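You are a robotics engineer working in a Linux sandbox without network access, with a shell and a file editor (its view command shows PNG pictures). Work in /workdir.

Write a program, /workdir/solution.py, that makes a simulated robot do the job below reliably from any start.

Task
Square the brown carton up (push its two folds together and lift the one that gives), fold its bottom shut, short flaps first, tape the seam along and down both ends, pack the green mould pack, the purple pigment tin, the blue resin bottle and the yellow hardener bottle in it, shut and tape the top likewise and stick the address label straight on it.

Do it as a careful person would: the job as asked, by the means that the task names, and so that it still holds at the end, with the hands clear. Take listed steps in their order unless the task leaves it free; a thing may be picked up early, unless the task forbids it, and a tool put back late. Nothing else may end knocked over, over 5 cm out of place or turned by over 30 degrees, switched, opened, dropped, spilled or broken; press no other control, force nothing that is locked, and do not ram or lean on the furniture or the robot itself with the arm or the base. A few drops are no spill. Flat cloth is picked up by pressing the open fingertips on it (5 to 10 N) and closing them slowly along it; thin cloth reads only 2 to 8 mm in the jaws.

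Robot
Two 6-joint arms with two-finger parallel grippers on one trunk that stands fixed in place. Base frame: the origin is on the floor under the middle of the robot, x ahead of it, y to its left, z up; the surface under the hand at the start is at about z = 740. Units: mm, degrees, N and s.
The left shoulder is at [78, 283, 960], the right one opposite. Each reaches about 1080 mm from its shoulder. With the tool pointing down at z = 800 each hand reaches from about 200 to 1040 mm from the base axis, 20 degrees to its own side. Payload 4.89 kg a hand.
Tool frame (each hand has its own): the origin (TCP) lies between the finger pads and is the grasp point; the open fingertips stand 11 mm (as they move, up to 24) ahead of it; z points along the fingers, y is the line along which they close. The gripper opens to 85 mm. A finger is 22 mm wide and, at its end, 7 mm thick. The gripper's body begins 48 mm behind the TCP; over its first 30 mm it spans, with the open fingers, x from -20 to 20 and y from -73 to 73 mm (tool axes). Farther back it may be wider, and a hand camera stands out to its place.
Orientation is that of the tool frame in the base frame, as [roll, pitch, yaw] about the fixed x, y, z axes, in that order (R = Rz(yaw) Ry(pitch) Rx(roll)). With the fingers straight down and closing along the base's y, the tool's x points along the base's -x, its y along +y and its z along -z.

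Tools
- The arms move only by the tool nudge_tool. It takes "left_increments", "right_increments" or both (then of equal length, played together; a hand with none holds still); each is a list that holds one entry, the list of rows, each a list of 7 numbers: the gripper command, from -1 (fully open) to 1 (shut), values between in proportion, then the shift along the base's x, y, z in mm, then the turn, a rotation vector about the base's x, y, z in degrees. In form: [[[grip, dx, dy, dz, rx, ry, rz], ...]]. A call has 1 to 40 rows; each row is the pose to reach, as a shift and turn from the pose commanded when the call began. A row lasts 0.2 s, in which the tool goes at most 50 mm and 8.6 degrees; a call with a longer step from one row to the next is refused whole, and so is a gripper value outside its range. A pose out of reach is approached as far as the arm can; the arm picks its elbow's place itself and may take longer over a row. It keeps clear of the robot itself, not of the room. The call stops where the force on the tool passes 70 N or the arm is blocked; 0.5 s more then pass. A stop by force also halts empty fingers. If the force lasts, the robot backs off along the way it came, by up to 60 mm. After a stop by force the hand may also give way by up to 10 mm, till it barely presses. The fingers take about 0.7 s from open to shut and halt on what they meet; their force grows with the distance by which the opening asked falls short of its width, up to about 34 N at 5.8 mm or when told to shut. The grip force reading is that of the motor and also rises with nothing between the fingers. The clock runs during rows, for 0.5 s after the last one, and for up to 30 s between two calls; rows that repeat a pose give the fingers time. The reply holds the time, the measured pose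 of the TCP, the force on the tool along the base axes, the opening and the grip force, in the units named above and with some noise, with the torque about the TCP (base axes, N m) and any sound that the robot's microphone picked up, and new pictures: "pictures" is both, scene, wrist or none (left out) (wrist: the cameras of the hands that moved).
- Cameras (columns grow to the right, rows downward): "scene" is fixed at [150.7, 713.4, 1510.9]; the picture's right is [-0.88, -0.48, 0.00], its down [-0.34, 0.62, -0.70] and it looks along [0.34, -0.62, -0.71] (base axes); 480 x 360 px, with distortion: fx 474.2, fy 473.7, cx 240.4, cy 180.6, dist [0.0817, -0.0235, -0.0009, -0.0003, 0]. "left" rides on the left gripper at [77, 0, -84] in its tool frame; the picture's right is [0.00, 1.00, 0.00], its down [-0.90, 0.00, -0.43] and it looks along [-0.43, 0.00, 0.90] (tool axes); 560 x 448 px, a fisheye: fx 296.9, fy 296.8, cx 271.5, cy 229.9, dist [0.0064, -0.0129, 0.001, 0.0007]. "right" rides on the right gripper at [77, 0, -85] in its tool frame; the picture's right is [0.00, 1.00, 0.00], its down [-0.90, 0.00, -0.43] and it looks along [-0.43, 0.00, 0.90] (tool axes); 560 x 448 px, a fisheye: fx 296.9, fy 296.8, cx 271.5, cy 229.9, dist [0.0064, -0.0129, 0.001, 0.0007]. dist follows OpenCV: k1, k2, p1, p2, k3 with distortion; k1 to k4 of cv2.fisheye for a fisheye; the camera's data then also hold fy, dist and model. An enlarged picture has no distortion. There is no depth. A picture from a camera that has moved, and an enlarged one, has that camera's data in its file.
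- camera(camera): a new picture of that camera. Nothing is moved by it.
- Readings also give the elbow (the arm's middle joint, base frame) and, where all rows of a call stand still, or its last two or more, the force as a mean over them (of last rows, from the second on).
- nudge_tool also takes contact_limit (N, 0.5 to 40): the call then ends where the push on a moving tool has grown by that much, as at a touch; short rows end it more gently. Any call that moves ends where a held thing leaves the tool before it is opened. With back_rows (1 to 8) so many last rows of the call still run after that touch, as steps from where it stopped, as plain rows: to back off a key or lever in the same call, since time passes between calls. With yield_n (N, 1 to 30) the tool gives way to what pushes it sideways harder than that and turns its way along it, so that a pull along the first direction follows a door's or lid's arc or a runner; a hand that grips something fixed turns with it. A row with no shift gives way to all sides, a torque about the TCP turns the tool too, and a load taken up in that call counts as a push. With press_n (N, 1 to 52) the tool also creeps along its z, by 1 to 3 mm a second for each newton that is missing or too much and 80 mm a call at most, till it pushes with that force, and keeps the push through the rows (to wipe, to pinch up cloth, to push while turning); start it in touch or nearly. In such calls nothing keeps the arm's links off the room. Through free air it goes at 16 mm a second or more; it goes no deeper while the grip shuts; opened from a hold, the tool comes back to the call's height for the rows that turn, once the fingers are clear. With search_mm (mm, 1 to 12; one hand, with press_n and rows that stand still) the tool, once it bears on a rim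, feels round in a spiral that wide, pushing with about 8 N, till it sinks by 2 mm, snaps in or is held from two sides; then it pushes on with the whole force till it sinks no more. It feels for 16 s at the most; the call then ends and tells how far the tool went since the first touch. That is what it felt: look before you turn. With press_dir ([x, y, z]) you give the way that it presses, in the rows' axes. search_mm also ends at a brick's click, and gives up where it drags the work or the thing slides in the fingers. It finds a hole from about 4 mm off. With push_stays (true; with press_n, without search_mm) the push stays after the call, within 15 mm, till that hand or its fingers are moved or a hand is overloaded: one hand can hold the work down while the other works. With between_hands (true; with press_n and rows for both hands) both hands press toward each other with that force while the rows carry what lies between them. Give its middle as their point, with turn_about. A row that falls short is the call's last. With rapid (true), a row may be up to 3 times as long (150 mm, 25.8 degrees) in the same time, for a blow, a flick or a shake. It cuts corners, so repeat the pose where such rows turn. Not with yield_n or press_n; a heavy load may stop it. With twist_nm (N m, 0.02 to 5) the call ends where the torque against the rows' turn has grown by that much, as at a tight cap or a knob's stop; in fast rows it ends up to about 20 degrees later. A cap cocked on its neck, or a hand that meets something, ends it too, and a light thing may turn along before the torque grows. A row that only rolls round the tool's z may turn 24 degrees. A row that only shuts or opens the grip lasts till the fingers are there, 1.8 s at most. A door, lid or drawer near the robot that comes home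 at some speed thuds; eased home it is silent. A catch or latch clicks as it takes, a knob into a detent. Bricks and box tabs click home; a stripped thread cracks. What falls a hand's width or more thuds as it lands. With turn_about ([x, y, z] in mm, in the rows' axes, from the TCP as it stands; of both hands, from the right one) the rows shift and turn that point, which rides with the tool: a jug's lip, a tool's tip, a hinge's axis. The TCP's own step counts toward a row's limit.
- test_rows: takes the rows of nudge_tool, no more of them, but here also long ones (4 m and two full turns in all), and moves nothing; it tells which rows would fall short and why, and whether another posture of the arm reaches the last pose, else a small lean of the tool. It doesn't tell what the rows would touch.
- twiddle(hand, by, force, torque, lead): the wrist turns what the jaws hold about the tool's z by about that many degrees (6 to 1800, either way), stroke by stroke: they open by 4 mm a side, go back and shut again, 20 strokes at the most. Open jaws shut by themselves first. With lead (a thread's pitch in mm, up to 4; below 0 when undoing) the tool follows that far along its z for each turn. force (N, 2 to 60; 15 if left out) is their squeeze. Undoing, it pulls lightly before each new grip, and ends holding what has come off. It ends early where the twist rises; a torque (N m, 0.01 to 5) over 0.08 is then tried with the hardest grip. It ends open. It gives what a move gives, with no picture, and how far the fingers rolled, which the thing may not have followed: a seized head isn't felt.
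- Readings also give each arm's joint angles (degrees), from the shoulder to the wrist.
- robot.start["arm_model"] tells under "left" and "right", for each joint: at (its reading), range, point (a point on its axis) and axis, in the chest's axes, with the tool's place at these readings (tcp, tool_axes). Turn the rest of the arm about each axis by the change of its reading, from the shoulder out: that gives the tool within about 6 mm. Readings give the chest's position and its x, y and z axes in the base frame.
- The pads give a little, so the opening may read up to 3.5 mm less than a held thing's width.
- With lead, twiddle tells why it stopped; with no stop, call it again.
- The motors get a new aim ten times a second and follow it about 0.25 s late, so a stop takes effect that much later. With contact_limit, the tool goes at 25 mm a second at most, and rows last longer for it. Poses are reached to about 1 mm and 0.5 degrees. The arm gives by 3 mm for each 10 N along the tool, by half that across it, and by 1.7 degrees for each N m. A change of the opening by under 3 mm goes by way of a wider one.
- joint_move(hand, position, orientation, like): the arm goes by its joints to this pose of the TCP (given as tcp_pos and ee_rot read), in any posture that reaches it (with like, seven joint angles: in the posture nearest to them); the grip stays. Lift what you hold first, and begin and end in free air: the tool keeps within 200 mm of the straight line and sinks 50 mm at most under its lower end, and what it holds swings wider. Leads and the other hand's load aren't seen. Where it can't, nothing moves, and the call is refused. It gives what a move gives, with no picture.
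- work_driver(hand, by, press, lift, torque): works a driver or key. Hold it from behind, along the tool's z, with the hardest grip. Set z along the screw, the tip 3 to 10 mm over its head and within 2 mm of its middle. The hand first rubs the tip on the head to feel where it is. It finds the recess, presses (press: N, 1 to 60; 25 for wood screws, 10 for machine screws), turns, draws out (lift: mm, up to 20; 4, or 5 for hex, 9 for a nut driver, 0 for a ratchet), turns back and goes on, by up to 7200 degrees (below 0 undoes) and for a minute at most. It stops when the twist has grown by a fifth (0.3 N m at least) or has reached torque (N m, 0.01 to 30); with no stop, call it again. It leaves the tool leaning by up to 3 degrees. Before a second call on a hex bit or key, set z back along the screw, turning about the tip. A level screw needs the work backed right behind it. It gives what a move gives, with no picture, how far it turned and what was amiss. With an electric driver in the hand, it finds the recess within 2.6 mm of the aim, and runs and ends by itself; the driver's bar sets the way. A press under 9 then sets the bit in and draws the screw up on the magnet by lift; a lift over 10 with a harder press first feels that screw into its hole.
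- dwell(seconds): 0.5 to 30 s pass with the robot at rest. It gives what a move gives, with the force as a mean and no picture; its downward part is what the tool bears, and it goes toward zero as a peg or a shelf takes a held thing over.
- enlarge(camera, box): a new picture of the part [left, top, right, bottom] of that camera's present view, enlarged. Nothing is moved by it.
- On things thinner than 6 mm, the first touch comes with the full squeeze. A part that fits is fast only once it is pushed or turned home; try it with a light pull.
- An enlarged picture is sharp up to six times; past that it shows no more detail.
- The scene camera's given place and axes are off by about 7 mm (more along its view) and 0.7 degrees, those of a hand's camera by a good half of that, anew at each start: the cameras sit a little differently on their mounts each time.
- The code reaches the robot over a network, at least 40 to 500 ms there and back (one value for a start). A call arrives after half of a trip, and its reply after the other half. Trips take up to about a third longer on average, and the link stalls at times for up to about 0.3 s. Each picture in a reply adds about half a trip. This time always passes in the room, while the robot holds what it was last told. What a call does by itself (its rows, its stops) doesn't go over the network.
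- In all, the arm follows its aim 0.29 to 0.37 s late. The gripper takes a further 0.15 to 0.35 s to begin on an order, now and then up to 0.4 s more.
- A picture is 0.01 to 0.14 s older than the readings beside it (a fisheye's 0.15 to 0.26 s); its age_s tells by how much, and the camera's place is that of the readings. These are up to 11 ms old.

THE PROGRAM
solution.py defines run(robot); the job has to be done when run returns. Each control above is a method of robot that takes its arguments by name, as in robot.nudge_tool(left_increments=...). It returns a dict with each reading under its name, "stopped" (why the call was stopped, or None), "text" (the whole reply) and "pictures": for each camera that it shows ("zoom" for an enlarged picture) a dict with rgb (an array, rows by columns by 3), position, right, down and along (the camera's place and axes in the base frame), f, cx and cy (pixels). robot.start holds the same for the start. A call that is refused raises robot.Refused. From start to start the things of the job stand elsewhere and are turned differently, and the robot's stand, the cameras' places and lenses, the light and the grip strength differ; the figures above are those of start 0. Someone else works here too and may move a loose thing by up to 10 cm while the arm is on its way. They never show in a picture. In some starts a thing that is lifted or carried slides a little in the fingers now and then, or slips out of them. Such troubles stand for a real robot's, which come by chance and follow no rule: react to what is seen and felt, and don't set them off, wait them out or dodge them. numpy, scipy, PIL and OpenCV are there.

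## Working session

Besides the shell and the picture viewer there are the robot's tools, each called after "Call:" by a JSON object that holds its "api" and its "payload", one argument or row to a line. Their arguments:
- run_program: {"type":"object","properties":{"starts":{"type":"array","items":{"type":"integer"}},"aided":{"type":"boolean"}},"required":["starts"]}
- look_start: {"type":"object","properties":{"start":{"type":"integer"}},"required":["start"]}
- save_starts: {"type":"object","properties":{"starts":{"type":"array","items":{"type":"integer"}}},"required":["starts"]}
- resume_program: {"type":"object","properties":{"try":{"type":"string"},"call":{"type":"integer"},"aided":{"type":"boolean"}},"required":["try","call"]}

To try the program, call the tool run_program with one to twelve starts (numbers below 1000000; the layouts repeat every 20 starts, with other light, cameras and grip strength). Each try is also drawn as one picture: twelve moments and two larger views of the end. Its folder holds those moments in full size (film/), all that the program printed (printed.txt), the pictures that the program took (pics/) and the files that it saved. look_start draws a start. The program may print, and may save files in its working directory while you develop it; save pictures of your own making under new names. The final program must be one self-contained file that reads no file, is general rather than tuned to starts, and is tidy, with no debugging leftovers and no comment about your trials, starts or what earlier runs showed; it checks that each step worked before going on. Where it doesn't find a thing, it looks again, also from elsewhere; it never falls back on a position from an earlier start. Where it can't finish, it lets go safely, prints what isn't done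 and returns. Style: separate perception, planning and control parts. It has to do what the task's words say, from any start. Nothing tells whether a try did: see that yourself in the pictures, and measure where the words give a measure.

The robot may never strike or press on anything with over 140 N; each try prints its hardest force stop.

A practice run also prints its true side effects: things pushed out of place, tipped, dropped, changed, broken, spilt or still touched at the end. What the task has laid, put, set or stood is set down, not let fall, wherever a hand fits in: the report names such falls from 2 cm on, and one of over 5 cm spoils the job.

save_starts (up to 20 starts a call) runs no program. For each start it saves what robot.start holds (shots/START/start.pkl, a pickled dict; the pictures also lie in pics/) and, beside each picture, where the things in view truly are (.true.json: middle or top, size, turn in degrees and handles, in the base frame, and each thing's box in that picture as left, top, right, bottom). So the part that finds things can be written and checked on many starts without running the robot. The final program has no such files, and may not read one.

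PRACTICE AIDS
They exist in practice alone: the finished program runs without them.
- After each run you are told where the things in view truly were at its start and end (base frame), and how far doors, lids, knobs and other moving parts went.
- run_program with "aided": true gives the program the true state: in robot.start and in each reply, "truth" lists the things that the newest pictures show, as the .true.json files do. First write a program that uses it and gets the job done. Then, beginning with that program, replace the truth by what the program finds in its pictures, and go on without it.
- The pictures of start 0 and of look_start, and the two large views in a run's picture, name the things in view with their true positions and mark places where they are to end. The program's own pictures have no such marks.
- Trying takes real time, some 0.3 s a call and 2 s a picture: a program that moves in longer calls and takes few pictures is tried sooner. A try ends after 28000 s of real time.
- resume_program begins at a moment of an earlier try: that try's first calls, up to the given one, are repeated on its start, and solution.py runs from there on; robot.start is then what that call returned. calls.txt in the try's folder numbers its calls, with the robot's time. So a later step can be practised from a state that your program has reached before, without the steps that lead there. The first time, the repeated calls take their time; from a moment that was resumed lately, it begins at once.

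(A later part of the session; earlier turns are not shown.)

```bash
cd /workdir; cat work.py
```

```text
from eyes import *
from plan import *

# ================================================================ control: the arms


class Lost(Failed):
    """What a hand held has left it."""


class Arms:
    """Keeps track of what both hands were told and of what they hold, and moves them."""

    def __init__(self, robot):
        self.robot, self.reply = robot, robot.start
        self.aim = {hand: self.pose(hand) for hand in HANDS}
        self.openings, self.loads, self.heard = {hand: 85.0 for hand in HANDS}, {}, ""

    def pose(self, hand):
        return tool_pose(self.reply, hand)

    def force(self, hand):
        return vec(*self.reply.get(hand + "_mean force", self.reply[hand + "_ft_force"]))

    def width(self, hand):
        return self.reply[hand + "_opening"]

    def row(self, hand, pose):
        aim = self.aim[hand]
        grip = np.clip(1 - self.openings[hand] / 42.5, -1, 1)
        return [float(value) for value in (grip, *(pose.p - aim.p), *rotvec(pose.R @ aim.R.T))]

    def follow(self, paths, speed=200.0, spin=38.0, hold=0, openings=None, **options):
        """Goes through waypoints and stands still for `hold` rows. Returns why the robot stopped early, or None."""
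        def rows_through(paths):
            dense = densify({hand: [self.aim[hand], *path] for hand, path in paths.items()}, speed * 0.2, spin * 0.2)
            return {hand: path[1:] for hand, path in dense.items()}

        self.openings.update(openings or {})
        rows = rows_through({hand: path + path[-1:] * hold for hand, path in paths.items()})
        while any(rows.values()):
            increments = {hand + "_increments": [[self.row(hand, pose) for pose in path[:40]]] for hand, path in rows.items()}
            self.reply = self.robot.nudge_tool(**increments, **options)
            self.heard += self.reply.get("heard") or ""
            stop = self.reply["stopped"] or ("out of reach" if "out of reach" in self.reply["text"] else None)
            self.aim.update({hand: self.pose(hand) if stop else path[:40][-1] for hand, path in rows.items()})
            left = re.search(r"row (\d+) \((\w+) hand\): the held thing left", stop or "")
            if left and left[2] in self.loads:
                del self.loads[left[2]]
                raise Lost(f"it slipped out of the {left[2]} hand")
            if stop and not left:
                return stop
            rows = rows_through({hand: path[int(left[1]) - 1:] for hand, path in rows.items()}) if left else {hand: path[40:] for hand, path in rows.items()}
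        return None

    def move(self, paths, **options):
        """As follow, where nothing should stop the hands."""
        stop = self.follow(paths, **options)
        require(not stop, f"a move was stopped ({stop})")

    def shift(self, hand, by, **options):
        self.move({hand: [self.aim[hand] + by]}, **options)

    def touch(self, hand, by, limit=3):
        """Moves slowly until the hand meets something."""
        require(self.follow({hand: [self.aim[hand] + by]}, speed=15, contact_limit=limit), "a hand met nothing where it should")

    def press(self, hand, force):
        """Sets the force with which a hand that rests on something bears down."""
        for _ in range(4):
            missing = force - self.force(hand)[2]
            if abs(missing) < 2.5:
                break
            self.shift(hand, -np.clip(0.3 * missing, -3, 3) * Z, hold=3)

    def grip(self, hand, opening):
        self.move({hand: [self.aim[hand]]}, openings={hand: opening}, hold=3)

    def settle(self, hands, **options):
        """Lets free hands come to rest, and takes over where they really are."""
        self.move({hand: [self.aim[hand]] for hand in hands}, **options)
        self.aim.update({hand: self.pose(hand) for hand in hands if hand not in self.loads})
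        return self.reply

    def travel(self, goals, obstacles, openings=None):
        """Brings hands to poses through free air."""
        openings = {hand: width for hand, width in (openings or {}).items() if hand not in self.loads}
        widths = {hand: min(85, max(self.width(hand), openings.get(hand, 0))) for hand in HANDS}
        for way in plan_trip(self.aim, goals, widths, self.loads, obstacles):
            self.move(way, speed=240, spin=42, openings={hand: openings[hand] for hand in way if hand in openings})


class Roller:
    """Rolls the held gun over the carton with set forces, allowing for the give of the arm and of the jaws."""

    TWIST = 4.3e-5  # radians for each N mm

    def __init__(self, arms, carton, grip):
        self.arms, self.carton, self.grip, self.offset = arms, carton, grip, np.zeros(3)

    def give(self, pose, force):
        gun = pose @ self.grip.inverse()
        lever, along, total = gun @ ROLLER - pose.p, pose.R[:, 2], force + GUN_WEIGHT
        torque = np.cross(lever, force) + np.cross(gun @ ROLL - pose.p, GUN_WEIGHT)
        return 0.15 * (total + dot(total, along) * along) + self.TWIST * np.cross(torque, lever)

    def normal(self, slope):
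        return self.carton.frame.R @ vec(sin(slope), 0, cos(slope))

    def pose(self, x, z, tilt, slope, force):
        pose = gun_pose(self.carton, x, z, tilt) @ self.grip + self.offset
        return pose - self.give(pose, force * self.normal(slope))

    def roll(self, stations, hold=0):
        self.arms.move({"right": [self.pose(*station) for station in stations]}, speed=25, spin=20, hold=hold)

    def bear(self, station, tolerance):
        """Rolls to a station and corrects the course until the force is within the tolerance."""
        normal, wanted = self.normal(station[3]), station[4]
        for _ in range(6):
            self.roll([station], hold=3)
            pose, excess = self.arms.aim["right"], dot(self.arms.force("right") - GUN_WEIGHT, normal) - wanted
            self.offset += normal * excess * dot(self.give(pose, normal) - self.give(pose, 0 * normal), normal)
            if abs(excess) < tolerance * wanted:
                return
        raise Failed("the roller does not bear on the carton")

    def run_over(self, stations):
        for k, station in enumerate(stations):
            self.bear(station, 0.6 if k else 0.3)

    def cut(self, stations):
        """Tips the gun until its blade is heard to part the tape."""
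        self.arms.heard = ""
        for station in stations:
            self.roll([station], hold=3)
            if "snap" in self.arms.heard:
                break


# ================================================================ control: looking about

DIAGONAL = {"left": 55, "right": -125}
OVERHEAD = [Block(Frame((800, 0, TABLE)), (700, 2000, 540))]


class Lookout:
    """Takes the hands' cameras to where they see things, and keeps the bench up to date."""

    def __init__(self, arms):
        self.arms, self.cameras, self.bench = arms, Cameras(), None

    def snap(self, hands):
        return self.cameras.pictures(self.arms.settle(hands, pictures="wrist"), self.arms.loads)

    def survey(self):
        arms, replies = self.arms, [self.arms.reply]
        arms.move({hand: [Frame((*pose.p[:2], 1130), pose.R)] for hand, pose in arms.aim.items()})
        for shift in (vec(0, 0, 0), vec(-50, 60, 30)):
            for station in plan_survey(shift):
                arms.travel(station, OVERHEAD)
                replies.append(arms.settle(HANDS, pictures="wrist"))
            self.bench, missing = find_bench(self.cameras.learn(replies))
            if not missing:
                return self.bench
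        raise Failed("no picture shows the " + " or the ".join(missing))

    def look(self, target, bearings=DIAGONAL):
        """Pictures of a point from the free hands."""
        obstacles = self.bench.obstacles()
        poses = plan_look(target, {hand: bearing for hand, bearing in bearings.items() if hand not in self.arms.loads}, obstacles)
        self.arms.travel(poses, obstacles, dict.fromkeys(poses, 85))
        pictures = self.snap(poses)
        self.refresh(pictures)
        return pictures

    def search(self, target, find, name):
        """Looks at a point from one pair of sides after another until `find` has a result."""
        for bearings in (DIAGONAL, {"left": 125, "right": -55}, {"left": 90, "right": -90}):
            found = find(self.look(target, bearings))
            if found is not None:
                return found
        raise Failed(f"no picture shows the {name}")

    def refresh(self, pictures):
        """Notes goods that have been moved."""
        for item, foot in self.bench.goods.items():
            found = None if item in self.bench.taken else find_item(pictures, item, around(foot.p, 120))
            if found is not None and norm(found.p - foot.p) > 8:
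                self.bench.goods[item] = found

    def find(self, thing, pictures):
        """The pose that pictures show for a thing near its known place, or None."""
        bench, window = self.bench, around(self.bench.pose(thing).p, 120)
        if thing == "gun":
            return find_gun(pictures, window, bench.gun.yaw + np.arange(-60, 61, 6))
        if thing == "label":
            return find_label(pictures, window, bench.label.yaw + np.arange(-30, 31, 6))
        if thing in GOODS:
            return find_item(pictures, thing, window)
        if bench.carton is None:
            return find_flat(pictures, window)
        carton, score = place_carton(pictures, bench.carton, 24, 9)
        if score < CARTON_SEEN:
            carton, score = place_carton(pictures, place_carton(pictures, bench.carton, 120, 36)[0], 12, 4)
        return carton.frame if score >= CARTON_SEEN else None

    def locate(self, thing):
        self.bench.put(thing, self.search(self.bench.pose(thing).p, lambda pictures: self.find(thing, pictures), thing))

    def confirm(self, thing, hands):
        """Whether a thing is still in its place, as seen from where the hands are; if not, it is looked for."""
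        known, found = self.bench.pose(thing), self.find(thing, self.snap(hands))
        if found is not None and norm(found.p - known.p) < 6:
            return True
        self.locate(thing)
        return norm(self.bench.pose(thing).p - known.p) < 3

    def inspect(self, upper, walls):
        """Finds the standing carton and the angles of the flaps that were just moved."""
        def find(pictures):
            carton = self.bench.carton
            for _ in range(2):
                carton, score = place_carton(pictures, find_flaps(pictures, carton, walls), 15, 6)
            return carton if score >= CARTON_SEEN else None

        self.bench.carton = self.bench.carton.changed(upper=upper)
        self.bench.carton = self.search(self.bench.carton.frame.p, find, "carton")
        return self.bench.carton.upper[list(walls)]


# ================================================================ control: the job


class Job:
    def __init__(self, robot):
        self.arms = Arms(robot)
        self.lookout = Lookout(self.arms)
        self.bench = self.flat_place = self.bottom_spot = self.top_spot = self.busy = None

    def steps(self):
        return [("find the things", self.prepare), ("square the carton up", self.square), ("stand it bottom up", self.stand_up),
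                ("fold its bottom shut", self.shut), ("tape its bottom", self.tape), ("turn it over", self.turn_over), ("open its top wide", self.splay),
                *((f"pack the {item.name}", functools.partial(self.pack, item)) for item in GOODS),
                ("fold its top shut", self.shut), ("tape its top", self.tape), ("stick the label on", self.label)]

    def prepare(self):
        bench = self.bench = self.lookout.survey()
        self.flat_place, (self.bottom_spot, self.top_spot) = plan_flat_place(bench), plan_spots(bench)
        self.busy = Series(map(sparing, steps_before_packing(bench, self.bottom_spot, self.top_spot)))
        busy = Series([self.busy, plan_making_up(bench, self.flat_place, self.bottom_spot)])
        self.clear(busy)
        obstacles = bench.obstacles("carton", *GOODS) + upright(self.top_spot, SPLAYED).blocks()
        for item in GOODS:
            if plan_packing_pick(item, bench.goods[item], obstacles).margin < TIGHT:
                self.park(item, busy)

    # ---------------------------------------------------------------- coming near

    def go_to(self, motion):
        """Brings hands to the start of a motion, and an idle one out of its way."""
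        arms, obstacles = self.arms, self.bench.obstacles()
        goals = {hand: motion.start.get(hand) or plan_rest(hand, arms.aim[hand], motion, obstacles) for hand in HANDS}
        arms.travel({hand: goal for hand, goal in goals.items() if goal is not arms.aim[hand]}, obstacles, motion.openings)

    def approach(self, thing, planner, *leaving):
        """Makes room for a motion on a thing and goes to its start; again if the thing has been moved meanwhile."""
        for _ in range(4):
            motion = sparing(lambda *without: planner(self.bench.obstacles(thing, *(item for item in without if item not in leaving))))
            require(motion.margin > 0, f"there is no room for the hands at the {thing}")
            self.clear(motion, thing, *leaving)
            self.go_to(motion)
            if self.lookout.confirm(thing, motion.start):
                self.go_to(motion) if max(norm(self.arms.aim[hand].p - pose.p) for hand, pose in motion.start.items()) > 10 else None
                return motion
        raise Failed(f"the {thing} does not stay in its place")

    def clear(self, plan, *leaving):
        """Moves aside the goods that stand in the way of a plan."""
        for item in GOODS:
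            if item not in (*leaving, *self.bench.taken) and balls_to(plan.balls, [item.block(self.bench.goods[item])]) < 8:
                self.park(item, Series([plan, self.busy]), *leaving)

    # ---------------------------------------------------------------- goods

    def take(self, item, pick):
        arms, hand = self.arms, pick.hand
        above, near, grasp = pick["down"][hand]
        arms.move({hand: [near]})
        arms.move({hand: [grasp]}, contact_limit=6)
        arms.grip(hand, 0)
        require(abs(arms.width(hand) - item.width + 1) < 5, f"the fingers missed the {item.name}")
        arms.loads[hand] = carried(pick.grip.inverse(), item.block(Frame()).balls())
        self.bench.taken.add(item)
        arms.move({hand: [near, above]}, speed=150)

    def set_down(self, item, hand, way):
        """Lowers a held item along a way that ends just above its place, and lets go of it."""
        arms = self.arms
        arms.move({hand: way[1:]}, speed=120)
        arms.touch(hand, -24 * Z)
        del arms.loads[hand]
        arms.grip(hand, item.width + 10)
        arms.move({hand: [arms.aim[hand] @ Frame(-(item.depth + 8) * Z), way[0]]})

    def park(self, item, busy, *leaving):
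        bench = self.bench
        pick = self.approach(item, lambda obstacles: plan_pick(item, bench.goods[item], (3, 20, -20, 35, -35, 40, -40), obstacles), item, *leaving)
        put = plan_parking(item, pick, bench, self.top_spot, busy)
        self.take(item, pick)
        self.go_to(put)
        above, near, place = put["down"][pick.hand]
        self.set_down(item, pick.hand, [above, near, place + 12 * Z])
        bench.taken.remove(item)
        bench.goods[item] = put.foot
        self.lookout.confirm(item, put.start)

    def pack(self, item):
        bench = self.bench

        def planner(obstacles):
            return plan_packing_pick(item, bench.goods[item], obstacles)

        if planner(bench.obstacles(*GOODS)).margin < TIGHT:
            self.park(item, self.busy)
        pick = self.approach(item, planner, item)
        self.take(item, pick)
        put = plan_put(item, bench.carton, pick.hand, bench.obstacles("carton"))
        self.go_to(put)
        self.set_down(item, pick.hand, put["down"][pick.hand])
        self.lookout.snap([pick.hand])

    # ---------------------------------------------------------------- making up the carton

    def drag(self):
        arms, bench = self.arms, self.bench
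        motion = self.approach("carton", lambda obstacles: plan_drag(bench.flat, self.flat_place, obstacles))
        hand = motion.hand
        arms.move(motion["down"])
        arms.touch(hand, -24 * Z)
        arms.press(hand, 10)
        arms.move({hand: [Frame((*pose.p[:2], arms.aim[hand].p[2]), pose.R) for pose in motion["slide"][hand]]}, speed=50, spin=15, hold=1)
        arms.move(motion["up"])
        bench.flat = self.flat_place
        self.lookout.locate("carton")

    def square(self):
        arms, bench = self.arms, self.bench
        if self.flat_place is not bench.flat:
            self.drag()
        motion = self.approach("carton", lambda obstacles: plan_squaring(bench.flat, obstacles))
        arms.move(motion["down"])
        rises = {}
        for hand in HANDS:
            arms.touch(hand, -25 * Z)
            rises[hand] = (arms.pose(hand) @ patch((-11, 11), (0,), tip_reach(40)))[:, 2].min() - TABLE
            arms.shift(hand, 2 * Z)

        def stage(name):
            return {hand: [pose + rises[hand] * Z for pose in path] for hand, path in motion[name].items()}

        arms.move(stage("squeeze"), speed=25, hold=1)
        arms.move(stage("open"), speed=40)
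        arms.move(stage("rise"), speed=70, spin=20)
        arms.move(stage("hand_over"), speed=150)
        arms.move(stage("over"), speed=50)
        arms.follow({motion.lifter: stage("press")[motion.lifter]}, speed=25, contact_limit=8)
        arms.shift(motion.lifter, 0 * Z, hold=15)
        arms.move(stage("back"), speed=70)
        bench.carton = squared(bench.flat)

        def find(pictures):
            carton, score = find_skew(pictures, bench.carton)
            return carton if score >= CARTON_SEEN else None

        bench.carton = self.lookout.search(bench.carton.frame.p, find, "squared carton")
        require(abs(bench.carton.skew) < 12, "the carton does not stay square")

    def carry(self, goal, kind):
        """Takes the carton between both hands and sets it down in a new pose."""
        arms, bench = self.arms, self.bench
        motion = self.approach("carton", lambda obstacles: plan_carry(bench.carton, goal, kind, obstacles))
        arms.move(motion["near"])
        arms.move(motion["squeeze"], speed=40, hold=3)
        axis = unit(arms.aim["left"].p - arms.aim["right"].p)
        for _ in range(4):
            missing = 12 - dot(arms.force("left") - arms.force("right"), axis) / 2
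            if abs(missing) < 3.5:
                break
            arms.move({hand: [arms.aim[hand] - SIDE[hand] * np.clip(0.25 * missing, -2, 2) * axis] for hand in HANDS}, hold=3)
        require(abs(missing) < 6, "the hands get no hold on the carton")
        nips = {hand: path[0].inverse() @ arms.aim[hand] for hand, path in motion["squeeze"].items()}

        def stage(name):
            return {hand: [pose @ nips[hand] for pose in path] for hand, path in motion[name].items()}

        arms.move(stage("carry"), speed=120, spin=28, hold=1)
        arms.follow(stage("down"), speed=15, contact_limit=2.5)
        arms.move({hand: [arms.aim[hand] + (path[0].p - motion["down"][hand][0].p) * (1, 1, 0), path[1]] for hand, path in motion["off"].items()}, speed=60)
        arms.move(motion["away"])
        bench.carton = goal
        self.lookout.locate("carton")

    def carry_through(self, planner, kind):
        series = sparing(lambda *without: planner(self.bench.carton, self.bench.obstacles("carton", *without)))
        require(series.margin > 0, "there is no room to turn the carton")
        self.clear(series)
        for motion in series:
            self.carry(motion.goal, kind)

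    def stand_up(self):
        self.carry_through(lambda carton, obstacles: plan_standing_up(carton, self.bottom_spot, obstacles), SHORT)
        self.bench.carton = self.bench.carton.forward()

    def turn_over(self):
        self.carry_through(lambda carton, obstacles: plan_turning_over(carton, self.top_spot, obstacles), LONG)
        self.bench.carton = self.bench.carton.reversed().forward()
        self.busy = Series([splaying(self.bench.carton)])

    def fold(self, kind):
        """Folds a pair of flaps in. Returns the angles to which they spring back."""
        arms, bench = self.arms, self.bench
        motion = self.approach("carton", lambda obstacles: plan_folding(bench.carton, kind, obstacles))
        arms.move(motion["beside"])
        jammed = arms.follow(motion["fold"], speed=50, **({"contact_limit": 14} if kind == LONG else {}))
        if not jammed:
            arms.follow(motion["crease"], speed=25, contact_limit=6 if kind == SHORT else 14)
            arms.move({hand: [arms.aim[hand]] for hand in HANDS}, hold=10 if kind == SHORT else 36)
            start = np.argmin([norm(pose.p - arms.aim["left"].p) for pose in motion["back"]["left"]])
            arms.move({hand: path[start:] for hand, path in motion["back"].items()}, speed=70)
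        arms.move(motion["away"])
        return self.lookout.inspect(bench.carton.with_flaps(kind, 86 if kind == SHORT else 10 if jammed else 40).upper, (kind, kind + 2))

    def shut(self):
        for _ in range(3):
            if self.fold(SHORT).min() >= 80 and self.fold(LONG).min() >= 27:
                return
        raise Failed("the flaps do not stay folded")

    def splay(self):
        arms, bench = self.arms, self.bench
        motion = self.approach("carton", lambda obstacles: roomiest([splaying(bench.carton)], obstacles))
        arms.move(motion["inside"])
        arms.move(motion["bend"], speed=50, hold=4)
        for name in ("back", "clear", "away"):
            arms.move(motion[name], speed=100)
        require(self.lookout.inspect(SPLAYED, (1, 3)).max() < -30, "the long flaps do not stay open")

    # ---------------------------------------------------------------- taping

    def take_gun(self):
        arms, bench = self.arms, self.bench
        pick = self.approach("gun", lambda obstacles: plan_gun_pick(bench.gun, obstacles))
        arms.move({"right": [pick.grip + 40 * Z]})
        arms.move({"right": [pick.grip]}, contact_limit=8)
        arms.grip("right", 0)
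        require(abs(arms.width("right") - 22) < 4, "the fingers missed the gun's handle")
        arms.loads["right"] = carried(USUAL_GRIP.inverse(), GUN_BALLS)
        bench.taken.add("gun")
        arms.move({"right": [*pivoting(pick, pick.gun.inverse() @ pick.grip.p, (10, 20, 30, 40)), pick.grip + 200 * Z + 30 * pick.gun.R[:, 0]]}, speed=80, hold=2)
        return pick

    def gun_grip(self):
        grip = find_grip(self.lookout.snap(["right"])[0], self.arms.pose("right"))
        require(grip is not None, "the gun does not sit right in the hand")
        self.arms.loads["right"] = carried(grip.inverse(), GUN_BALLS)
        return grip

    def return_gun(self, pick):
        arms, bench = self.arms, self.bench
        self.go_to(Motion({"right": 22}, arms.loads, down={"right": [pick.grip + 170 * Z, pick.grip]}))
        grip = self.gun_grip()
        droop = (pick.gun @ grip).apart(pick.grip)[1]
        way = [pose + 2 * Z for pose in pivoting(pick, grip.p, np.linspace(droop + 3, 1, 4))]
        arms.move({"right": [way[0] + 20 * Z]}, speed=100)
        arms.move({"right": way}, speed=50, hold=1)
        del arms.loads["right"]
        arms.grip("right", 60)
        arms.shift("right", 130 * Z)
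        bench.taken.remove("gun")
        bench.gun = pick.gun

    def hold_down(self, hold):
        for pose, opening in hold[1:]:
            self.arms.move({"left": [pose]}, speed=50, openings={"left": opening}, hold=3 * (pose is hold[-1][0]))
        self.arms.press("left", 12)

    def lay_strip(self):
        """Runs one strip of tape up the far end, along the seam and down the near end."""
        arms, bench, route, grip = self.arms, self.bench, tape_route(), self.gun_grip()
        first, middle, last = plan_taping(bench.carton, grip, bench.obstacles("carton"))
        roller = Roller(arms, bench.carton, grip)
        arms.travel({"left": first.hold[0][0], "right": roller.pose(*route["near"][0])}, bench.obstacles(), {"left": 85})
        require(self.lookout.confirm("carton", ["left"]), "the carton was moved")
        self.hold_down(first.hold)
        bench.carton = bench.carton.changed(upper=SHUT)
        arms.move({"right": [roller.pose(*route["near"][1])]})
        roller.run_over(route["up"])
        roller.roll(route["corner"])
        roller.run_over(route["held"])
        arms.shift("left", 60 * Z)
        arms.travel({"left": plan_rest("left", arms.aim["left"], middle, bench.obstacles())}, bench.obstacles())
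        roller.run_over(route["free"])
        arms.travel({"left": last.hold[3][0] + 40 * Z}, bench.obstacles(), {"left": 44})
        arms.settle(["left"])
        self.hold_down(last.hold[-3:])
        roller.roll(route["edge"] + route["hop"])
        roller.run_over(route["down"])
        roller.cut(route["cut"])
        arms.move({"right": [roller.pose(*station) for station in route["off"]]}, speed=60)
        arms.shift("left", 70 * Z)

    def tape(self):
        bench = self.bench

        def find(pictures):
            shares = find_tape(pictures, bench.carton)
            return None if None in shares else min(shares)

        for _ in range(3):
            self.clear(sparing(lambda *without: plan_taping(bench.carton, USUAL_GRIP, bench.obstacles("carton", "gun", *without))))
            pick = self.take_gun()
            self.lay_strip()
            self.return_gun(pick)
            self.lookout.locate("carton")
            if self.lookout.search(bench.carton.frame.p, find, "ends of the carton") > 0.85:
                return
        raise Failed("the tape does not stick all along")

    # ---------------------------------------------------------------- the label

    def label(self):
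        arms, bench = self.arms, self.bench
        peel = self.approach("label", lambda obstacles: plan_peeling(bench.label, obstacles))
        arms.move(peel["near"])
        arms.move(peel["pinch"], speed=50, hold=1)
        arms.grip("right", 0)
        arms.loads["right"] = np.array([(y, 0, z, 12) for y in (-16, 16) for z in (35, 60, 85, 105)], float)
        bench.taken.add("label")
        arms.move(peel["draw"], speed=25)
        arms.move(peel["up"], speed=120)
        self.lookout.snap(["right"])
        lay = plan_labelling(bench.carton, peel.roll, bench.obstacles("carton"))
        self.go_to(lay)
        self.lookout.snap(HANDS)
        arms.move(lay["lay"], speed=40, hold=1)
        arms.move({"left": lay["press"]["left"]})
        arms.touch("left", -20 * Z, 6)
        del arms.loads["right"]
        arms.grip("right", 16)
        arms.move({"right": lay["out"]["right"]}, speed=30)
        arms.shift("left", 30 * Z)
        arms.travel({"right": Frame((450, -330, 1100), DOWN)}, bench.obstacles())
        for x in (-33, 0, 33):
            arms.move({"left": [lay.dab(x, 25), lay.dab(x, 8)]})
            arms.touch("left", -20 * Z, 6)
            arms.shift("left", 25 * Z)
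        arms.shift("left", 50 * Z)
        label = self.lookout.search(lay.place.p, lambda pictures: find_stuck_label(pictures, lay.place), "label on the carton")
        require(abs(wrap(label.yaw - lay.place.yaw, 180)) < 8, "the label is crooked")


def run(robot):
    job = Job(robot)
    steps = job.steps()
    for k, (name, step) in enumerate(steps):
        try:
            step()
        except (Failed, robot.Refused) as trouble:
            print(f"Stopped because {trouble}. Not done: {'; '.join(name for name, _ in steps[k:])}.")
            break
```

```bash
cd /workdir; sed -n 1,330p plan.py
```

```text
from base import *

# ================================================================ planning: room for the arms

ROOMY, TIGHT = 20.0, 6.0


def densify(paths, step, angle):
    """Waypoints of one or both hands, filled in evenly and in step."""
    dense = {hand: [path[0]] for hand, path in paths.items()}
    for k in range(1, len(next(iter(paths.values())))):
        count = max(max(d / step, a / angle) for d, a in (path[k - 1].apart(path[k]) for path in paths.values()))
        count = max(1, int(np.ceil(count - 1e-6)))
        for hand, path in paths.items():
            dense[hand] += [path[k - 1].toward(path[k], i / count) for i in range(1, count)] + [path[k]]
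    return dense


class Motion:
    """Waypoints of one or both hands in named stages, with the jaws' openings and what the hands carry."""

    def __init__(self, openings, loads=None, **stages):
        self.openings, self.loads, self.stages = openings, loads or {}, stages
        self.paths = {hand: [pose for stage in stages.values() for pose in stage[hand]] for hand in openings}
        self.start = {hand: path[0] for hand, path in self.paths.items()}
        self.freight = np.zeros((0, 4))

    def __getitem__(self, stage):
        return self.stages[stage]

    def sweeps(self):
        dense = densify(self.paths, 40, 15)
        return {hand: Sweep(hand, path, self.openings[hand], self.loads.get(hand)) for hand, path in dense.items()}

    def ease(self):
        between = [ball_gap(a.balls, b.balls) for a, b in itertools.combinations(self.sweeps.values(), 2)]
        return 2 * min([sweep.ease() for sweep in self.sweeps.values()] + between)

    @property
    def balls(self):
        return np.vstack([sweep.links(3).reshape(-1, 4) for sweep in self.sweeps.values()] + [self.freight])

    def room(self, obstacles):
        return balls_to(self.balls, obstacles, min(self.ease, 45)) if self.ease > 0 else self.ease


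def roomiest(motions, obstacles, enough=ROOMY):
    motion, room = best_of(motions, lambda motion: motion.room(obstacles), enough)
    motion.margin = room
    return motion


class Series(list):
    """Motions that follow one another."""

    @property
    def margin(self):
        return min(motion.margin for motion in self)

    @property
    def balls(self):
        return np.vstack([motion.balls for motion in self])


def sparing(planner):
    """A plan that keeps clear of the goods if there is room for one, else one that takes no notice of them.

    A planner's arguments name the things that it may disregard."""
    plan = planner()
    return plan if plan.margin >= 12 else max(plan, planner(*GOODS), key=lambda option: option.margin)


def thin_out(paths, step=47.0, angle=8.3):
    """Resamples paths evenly, leaving out their start."""
    count = len(next(iter(paths.values())))
    lengths = [max(max(d / step, a / angle) for d, a in (path[k].apart(path[k + 1]) for path in paths.values())) for k in range(count - 1)]
    marks = np.concatenate([[0], np.cumsum(np.maximum(lengths, 1e-6))])
    places = np.interp(np.linspace(0, marks[-1], int(marks[-1]) + 2), marks, np.arange(count)).clip(0, count - 1 - 1e-9)[1:]
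    return {hand: [path[int(s)].toward(path[int(s) + 1], s % 1) for s in places] for hand, path in paths.items()}


def joint_line(hand, start, end):
    """Poses along a straight line in joint space."""
    q0, q1 = (joints_for(hand, pose.p, pose.R) for pose in (start, end))
    p, R, _ = arm_at(hand, q0 + (q1 - q0) * np.linspace(0, 1, 13)[1:-1, None])
    return [start, *map(Frame, p, R), end]


def straight_line(hand, start, end):
    return [start.toward(end, part) for part in np.linspace(0, 1, 13)]


def plan_travel(starts, goals, openings, loads, obstacles):
    """A way through free air; a hand without a goal stands still. Returns None if there is none."""
    def motion(paths):
        count = len(next(iter(paths.values())))
        return Motion(openings, loads, way={hand: paths.get(hand, [starts[hand]] * count) for hand in HANDS})

    ends = min(motion({hand: [poses[hand]] for hand in goals}).room(obstacles) for poses in (starts, goals))
    wanted = min(30.0, ends - 2)
    rises = ((0, 0), (60, 60), (0, 120), (120, 0), (140, 140), (0, 240), (240, 0), (240, 240))
    ways = (motion({hand: [starts[hand], *line(hand, starts[hand] + rise * Z, goal + fall * Z), goal] for hand, goal in goals.items()})
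            for rise, fall in rises for line in (straight_line, joint_line))
    way = roomiest(ways, obstacles, wanted)
    return thin_out({hand: way.paths[hand] for hand in goals}) if way.margin >= min(wanted, 10.0) else None


def plan_trip(starts, goals, openings, loads, obstacles):
    """Ways that bring hands to their goals: both at once, or else in turn, or else by way of poses at the sides."""
    wide = {hand: Frame((420, 620 * SIDE[hand], 1100), DOWN) for hand in HANDS}
    trips = [[goals]] + [[{hand: goals[hand]} for hand in order] for order in itertools.permutations(goals) if len(goals) > 1]
    trips += [[{hand: wide[hand]}, {OTHER[hand]: goals[OTHER[hand]]}, {hand: goals.get(hand, wide[hand])}] for hand in HANDS if OTHER[hand] in goals]
    for trip in trips + [[wide, goals]]:
        ways, poses = [], dict(starts)
        for leg in trip:
            ways.append(plan_travel(poses, leg, openings, loads, obstacles))
            poses.update(leg)
            if ways[-1] is None:
                break
        else:
            return ways
    raise Failed("there is no free way for the hands")


def plan_rest(hand, present, busy, obstacles):
    """A pose in which a hand is out of the way of the other's motions; its present one if that will do."""
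    def room(pose):
        sweep = Sweep(hand, [pose], 85)
        return min(sweep.gap(obstacles) + 50, ball_gap(sweep.balls, busy.balls[None]))

    poses = [Frame((x, y * SIDE[hand], 1100), DOWN) for x, y in ((480, 330), (450, 480), (420, 620), (330, 760), (150, 860))]
    return best_of([present, *poses], room, 90)[0]


def viewpoint(eye, target, facing, above=8):
    """Tool pose that puts the hand's camera at `eye`, with the target a little above the picture's middle.

    `facing` is the heading from the camera toward the fingers."""
    along, ahead = unit(target - eye), level(facing)
    right = unit(np.cross(ahead + Z * dot(ahead, along), along))
    return Frame(eye, np.column_stack([right, np.cross(along, right), along]) @ rx(-above)) @ EYE.inverse()


def plan_survey(shift):
    """Poses from which the two hands look over the whole bench."""
    stations = (((330, 270, 1230), (520, 200), 0), ((560, 420, 1220), (600, 130), -70), ((680, 300, 1230), (560, 180), -130),
                ((620, 400, 1180), (620, 250), -20), ((470, 50, 1160), (470, 50), -20), ((420, 330, 1160), (760, 220), 10))

    def pose(hand, eye, target, facing):
        mirror = vec(1, SIDE[hand], 1)
        return viewpoint((eye + shift) * mirror, vec(*target, TABLE) * mirror, facing * SIDE[hand])

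    return [{"left": pose("left", *stations[i]), "right": pose("right", *stations[j])} for i, j in enumerate((0, 1, 2, 4, 3, 5))]


def plan_look(target, bearings, obstacles, rise=290.0):
    """Poses from which hands look down on a point, each from about its bearing."""
    def pose(bearing, reach, twist):
        return viewpoint(target + reach * level(bearing) + rise * Z, target, bearing + 180 + twist)

    return {hand: roomiest((Motion({hand: 85}, view={hand: [pose(bearing + off, reach, twist)]})
                            for reach in (230, 170, 110) for off in (0, 12, -12, 25, -25) for twist in (0, 30, -30)), obstacles, 40).start[hand]
            for hand, bearing in bearings.items()}


# ================================================================ planning: making up the carton


SLIDE = 125.0  # how far the carton slides toward the lifting hand as it opens


def squaring(flat, holder, lifter):
    """One hand backs the fold that stays down, the other squeezes the rising fold and lifts it past upright."""
    def hold(y, z, tilt=8):
        return flat @ fingertip(vec(0, STAYING_FOLD + y, z), rz(90) @ leaning(tilt), 40, -1)

    def lift(y, z):
        return flat @ fingertip(vec(0, RISING_FOLD + y, z), rz(90) @ leaning(-8), 40, 1)

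    def arc(angle, radius, lead=0):
        return lift(130 - SLIDE * (1 - cos(min(angle, 90))) - radius * cos(angle) + lead, 4 + radius * sin(angle))

    def backing(angle, squeeze):
        tilt = np.interp(angle, (55, 107), (8, 42))
        z = 0.6 + 22 * sin(tilt) + np.interp(angle, (60, 100), (0, 4))
        wall = (z - 4) / np.tan(np.radians(angle)) if angle > 65 else 0
        return hold(1 - SLIDE * (1 - cos(min(angle, 90))) - squeeze + np.interp(angle, (60, 90), (0, 2)) - wall, z, tilt)

    def rising(steps):
        return {holder: [backing(*step) for step in steps],
                lifter: [arc(angle, np.interp(angle, (30, 70, 90, 107), (134, 132, 130, 129)), squeeze) for angle, squeeze in steps]}

    last, out = backing(107, 0), flat.R[:, 1]
    aside = Frame(last.p + 130 * out + 220 * Z, hold(0, 0, 25).R)
    motion = Motion({holder: 40, lifter: 40},
                  down={holder: [hold(9, 100), hold(9, 10)], lifter: [lift(-9, 100), lift(-9, 10)]},
                  squeeze={holder: [hold(y, 3.6) for y in (9, 1, -11)], lifter: [lift(y, 8) for y in (-9, -1, 11)]},
                  open=rising([(8, 11), (14, 10), (20, 7), (30, 3)]),
                  rise=rising([(40, 1)] + [(angle, 0) for angle in (50, 60, 70, 80, 90, 99, 107)]),
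                  hand_over={holder: [last, last + 7 * out + 14 * Z, last + 30 * out + 70 * Z, aside], lifter: [arc(110, 128, 1)] * 4},
                  over={holder: [aside] * 3, lifter: [arc(116, 129, 4), arc(123, 130, 8), arc(129, 131, 10)]},
                  press={holder: [aside], lifter: [arc(142, 131, 10)]},
                  back={holder: [aside] * 6, lifter: [arc(125, 131, 8), arc(115, 132, 6), arc(105, 133, 4), arc(95, 135, 2), arc(88, 150), arc(88, 190)]})
    motion.holder, motion.lifter, motion.freight = holder, lifter, squared(flat).hull().balls(4) + (0, 0, 0, -4)
    return motion


def plan_squaring(flat, obstacles):
    return roomiest((squaring(flat, hand, OTHER[hand]) for hand in HANDS), obstacles)


def squared(flat):
    """The carton as it lies after squaring, described from its bottom."""
    return Carton(flat @ Frame((0, 78 - SLIDE, HALF[LONG] + BOARD), ry(-90) @ rz(90)))


def plan_drag(flat, goal, obstacles):
    """The open fingertips of one hand press on the flat carton and slide it."""
    places = [flat.toward(goal, part) for part in (0.25, 0.5, 0.75, 1)]

    def dragging(hand, yaw):
        grip = fingertip(vec(0, 0, 9), rz(yaw) @ DOWN, 85)
        motion = Motion({hand: 85}, down={hand: [flat @ grip + 110 * Z, flat @ grip + 12 * Z]},
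                        slide={hand: [place @ grip for place in places]}, up={hand: [goal @ grip + 110 * Z]})
        motion.hand, motion.freight = hand, np.vstack([flat_block(place).balls(2) for place in places[1:]])
        return motion

    return roomiest((dragging(hand, yaw) for hand in HANDS for yaw in (0, 90, -90)), obstacles)


def plan_flat_place(bench):
    """The nearest place to which the flat carton can slide and where it can be squared and taken up."""
    obstacles, rim = bench.obstacles("carton", *GOODS), flat_block(Frame()).balls(2)
    least_gap = min(balls_to(carried(bench.flat, rim), obstacles) - 1, 10)

    def room(goal):
        if min(balls_to(carried(bench.flat.toward(goal, part), rim), obstacles) for part in (0.3, 0.6, 1)) < least_gap:
            return -np.inf
        margin = plan_squaring(goal, obstacles).margin
        if margin < TIGHT or not bench.supports(goal @ patch((-60, 60), (-150, 150), 0)):
            return min(margin, 0)
        return min(margin, plan_carry(squared(goal), squared(goal), SHORT, obstacles).margin)

    if room(bench.flat) >= 8:
        return bench.flat
    moves = itertools.product(range(-90, 91, 15), range(-90, 91, 15), (0, -12, 12, -24, 24))
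    moves = sorted(moves, key=lambda move: np.hypot(*move[:2]) + 3 * abs(move[2]))
    return best_of((moved(bench.flat, move) for move in moves[:400]), room, 18)[0]


def carrying(start, goal, wall, pitch, height, tilt):
    """Both hands squeeze a pair of walls, the left one `wall`, and carry the carton to a new pose."""
    grip = Frame(start.frame.p, rz(start.wall(wall).yaw - 90))
    end = goal.frame @ start.frame.inverse() @ grip
    yaw = wrap(heading(end.R[:, 1]) - heading(grip.R[:, 1]))
    roll = rotvec(grip.R.T @ rz(-yaw) @ end.R)[1]
    hull = start.hull()
    hull = Block(grip.inverse() @ hull.frame, 2 * hull.half)

    def hands(*steps):
        return {hand: [pose @ Frame(R=ry(pitch - roll / 2) @ rz(90 * SIDE[hand])) @ fingertip(X * (HALF[wall % 2] + BOARD + gap), leaning(tilt), 60, -1)
                       for pose, gap in steps] for hand in HANDS}

    def aloft(part):
        R = rz(yaw * part) @ grip.R @ ry(roll * part)
        lowest = (hull.corners() @ R.T)[:, 2].min()
        return Frame((*(grip.p + (end.p - grip.p) * part)[:2], max(height, TABLE + 14 - lowest)), R)

    flight = [aloft(part) for part in np.linspace(0, 1, 10)] + [end + 6 * Z]
    motion = Motion({hand: 60 for hand in HANDS}, near=hands((grip + 90 * Z, 35), (grip, 16)), squeeze=hands((grip, -3.5)),
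                    carry=hands(*((pose, -3.5) for pose in flight)), down=hands((end - 5 * Z, -3.5)),
                    off=hands((end, 8), (end, 16)), away=hands((end + 110 * Z, 40)))
    motion.freight, motion.goal = np.vstack([carried(pose, hull.balls(6)) for pose in flight[::2]]), goal
    return motion


def plan_carry(start, goal, kind, obstacles):
    left = max((kind, kind + 2), key=lambda k: dot(start.wall(k).R[:, 0], vec(0.3, 1, 0)))
    walls = [left] if abs(start.wall(left).R[1, 0]) > 0.5 else [left, (left + 2) % 4]
    return roomiest((carrying(start, goal, wall, pitch, height, tilt) for tilt in (25, 35) for height in (0, 900, 955) for wall in walls
                     for pitch in (10, 0, 20, -8, -15, -22, 30)), obstacles)


def plan_carries(start, routes, kind, obstacles):
    """The carries along the best of several series of places."""
    def carries(route):
        series = Series()
        for before, after in zip([start, *route], route):
            series.append(plan_carry(before, after, kind, obstacles))
            if series.margin < 0:
                break
        return series

    return best_of(map(carries, routes), lambda series: series.margin, 15)[0]


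def plan_standing_up(tube, spot, obstacles):
    """The carries by which the squared carton comes to stand bottom up at the work spot."""
    def standing(place, yaw):
        return Carton(on_table(*place[:2], yaw)).set_down()

    def lying(place, yaw):
        return tube.changed(frame=Frame((*place[:2], tube.frame.p[2]), rz(yaw - tube.frame.yaw) @ tube.frame.R))

    side, here = np.sign(sin(tube.frame.yaw)), tube.frame.p
    ends = [standing(spot.p, spot.yaw + half) for half in (0, 180)]
    middles = [(place, side * 90 + yaw) for place in (spot.p, (spot.p + here) / 2, here) for yaw in (0, -20, 20)]
    routes = [[end] for end in ends if abs(wrap(end.frame.yaw - tube.frame.yaw)) < 35]
    routes += [[standing(*middle), end] for middle in middles for end in ends if abs(wrap(middle[1] - tube.frame.yaw)) < 60]
    routes += [[lying(*middle), standing(*middle), end] for middle in middles[:3] for end in ends]
    return plan_carries(tube, routes, SHORT, obstacles)


def plan_turning_over(carton, spot, obstacles):
    """The two quarter turns that bring the carton's other end up at a spot."""
    start = on_table(*carton.frame.p[:2], carton.frame.yaw)

    def route(way, ahead):
        return [carton.changed(frame=start.toward(spot, part) @ Frame(X * shift, ry(180 * way * part))).set_down() for part, shift in ((0.5, ahead), (1, 0))]

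    return plan_carries(carton, (route(way, ahead) for way in (1, -1) for ahead in (25, 0, 55, -30)), LONG, obstacles)


def flap_push(carton, wall, angle, reach, tilt, opening, gap=0):
    """Tool pose whose fingers bear on a flap's outer face, `reach` from its hinge."""
    R, out, along = leaning(tilt), vec(cos(angle), 0, sin(angle)), vec(-sin(angle), 0, cos(angle))
    hinge = Z * HINGE[wall % 2] + out * BOARD
    if angle < -tilt:
```

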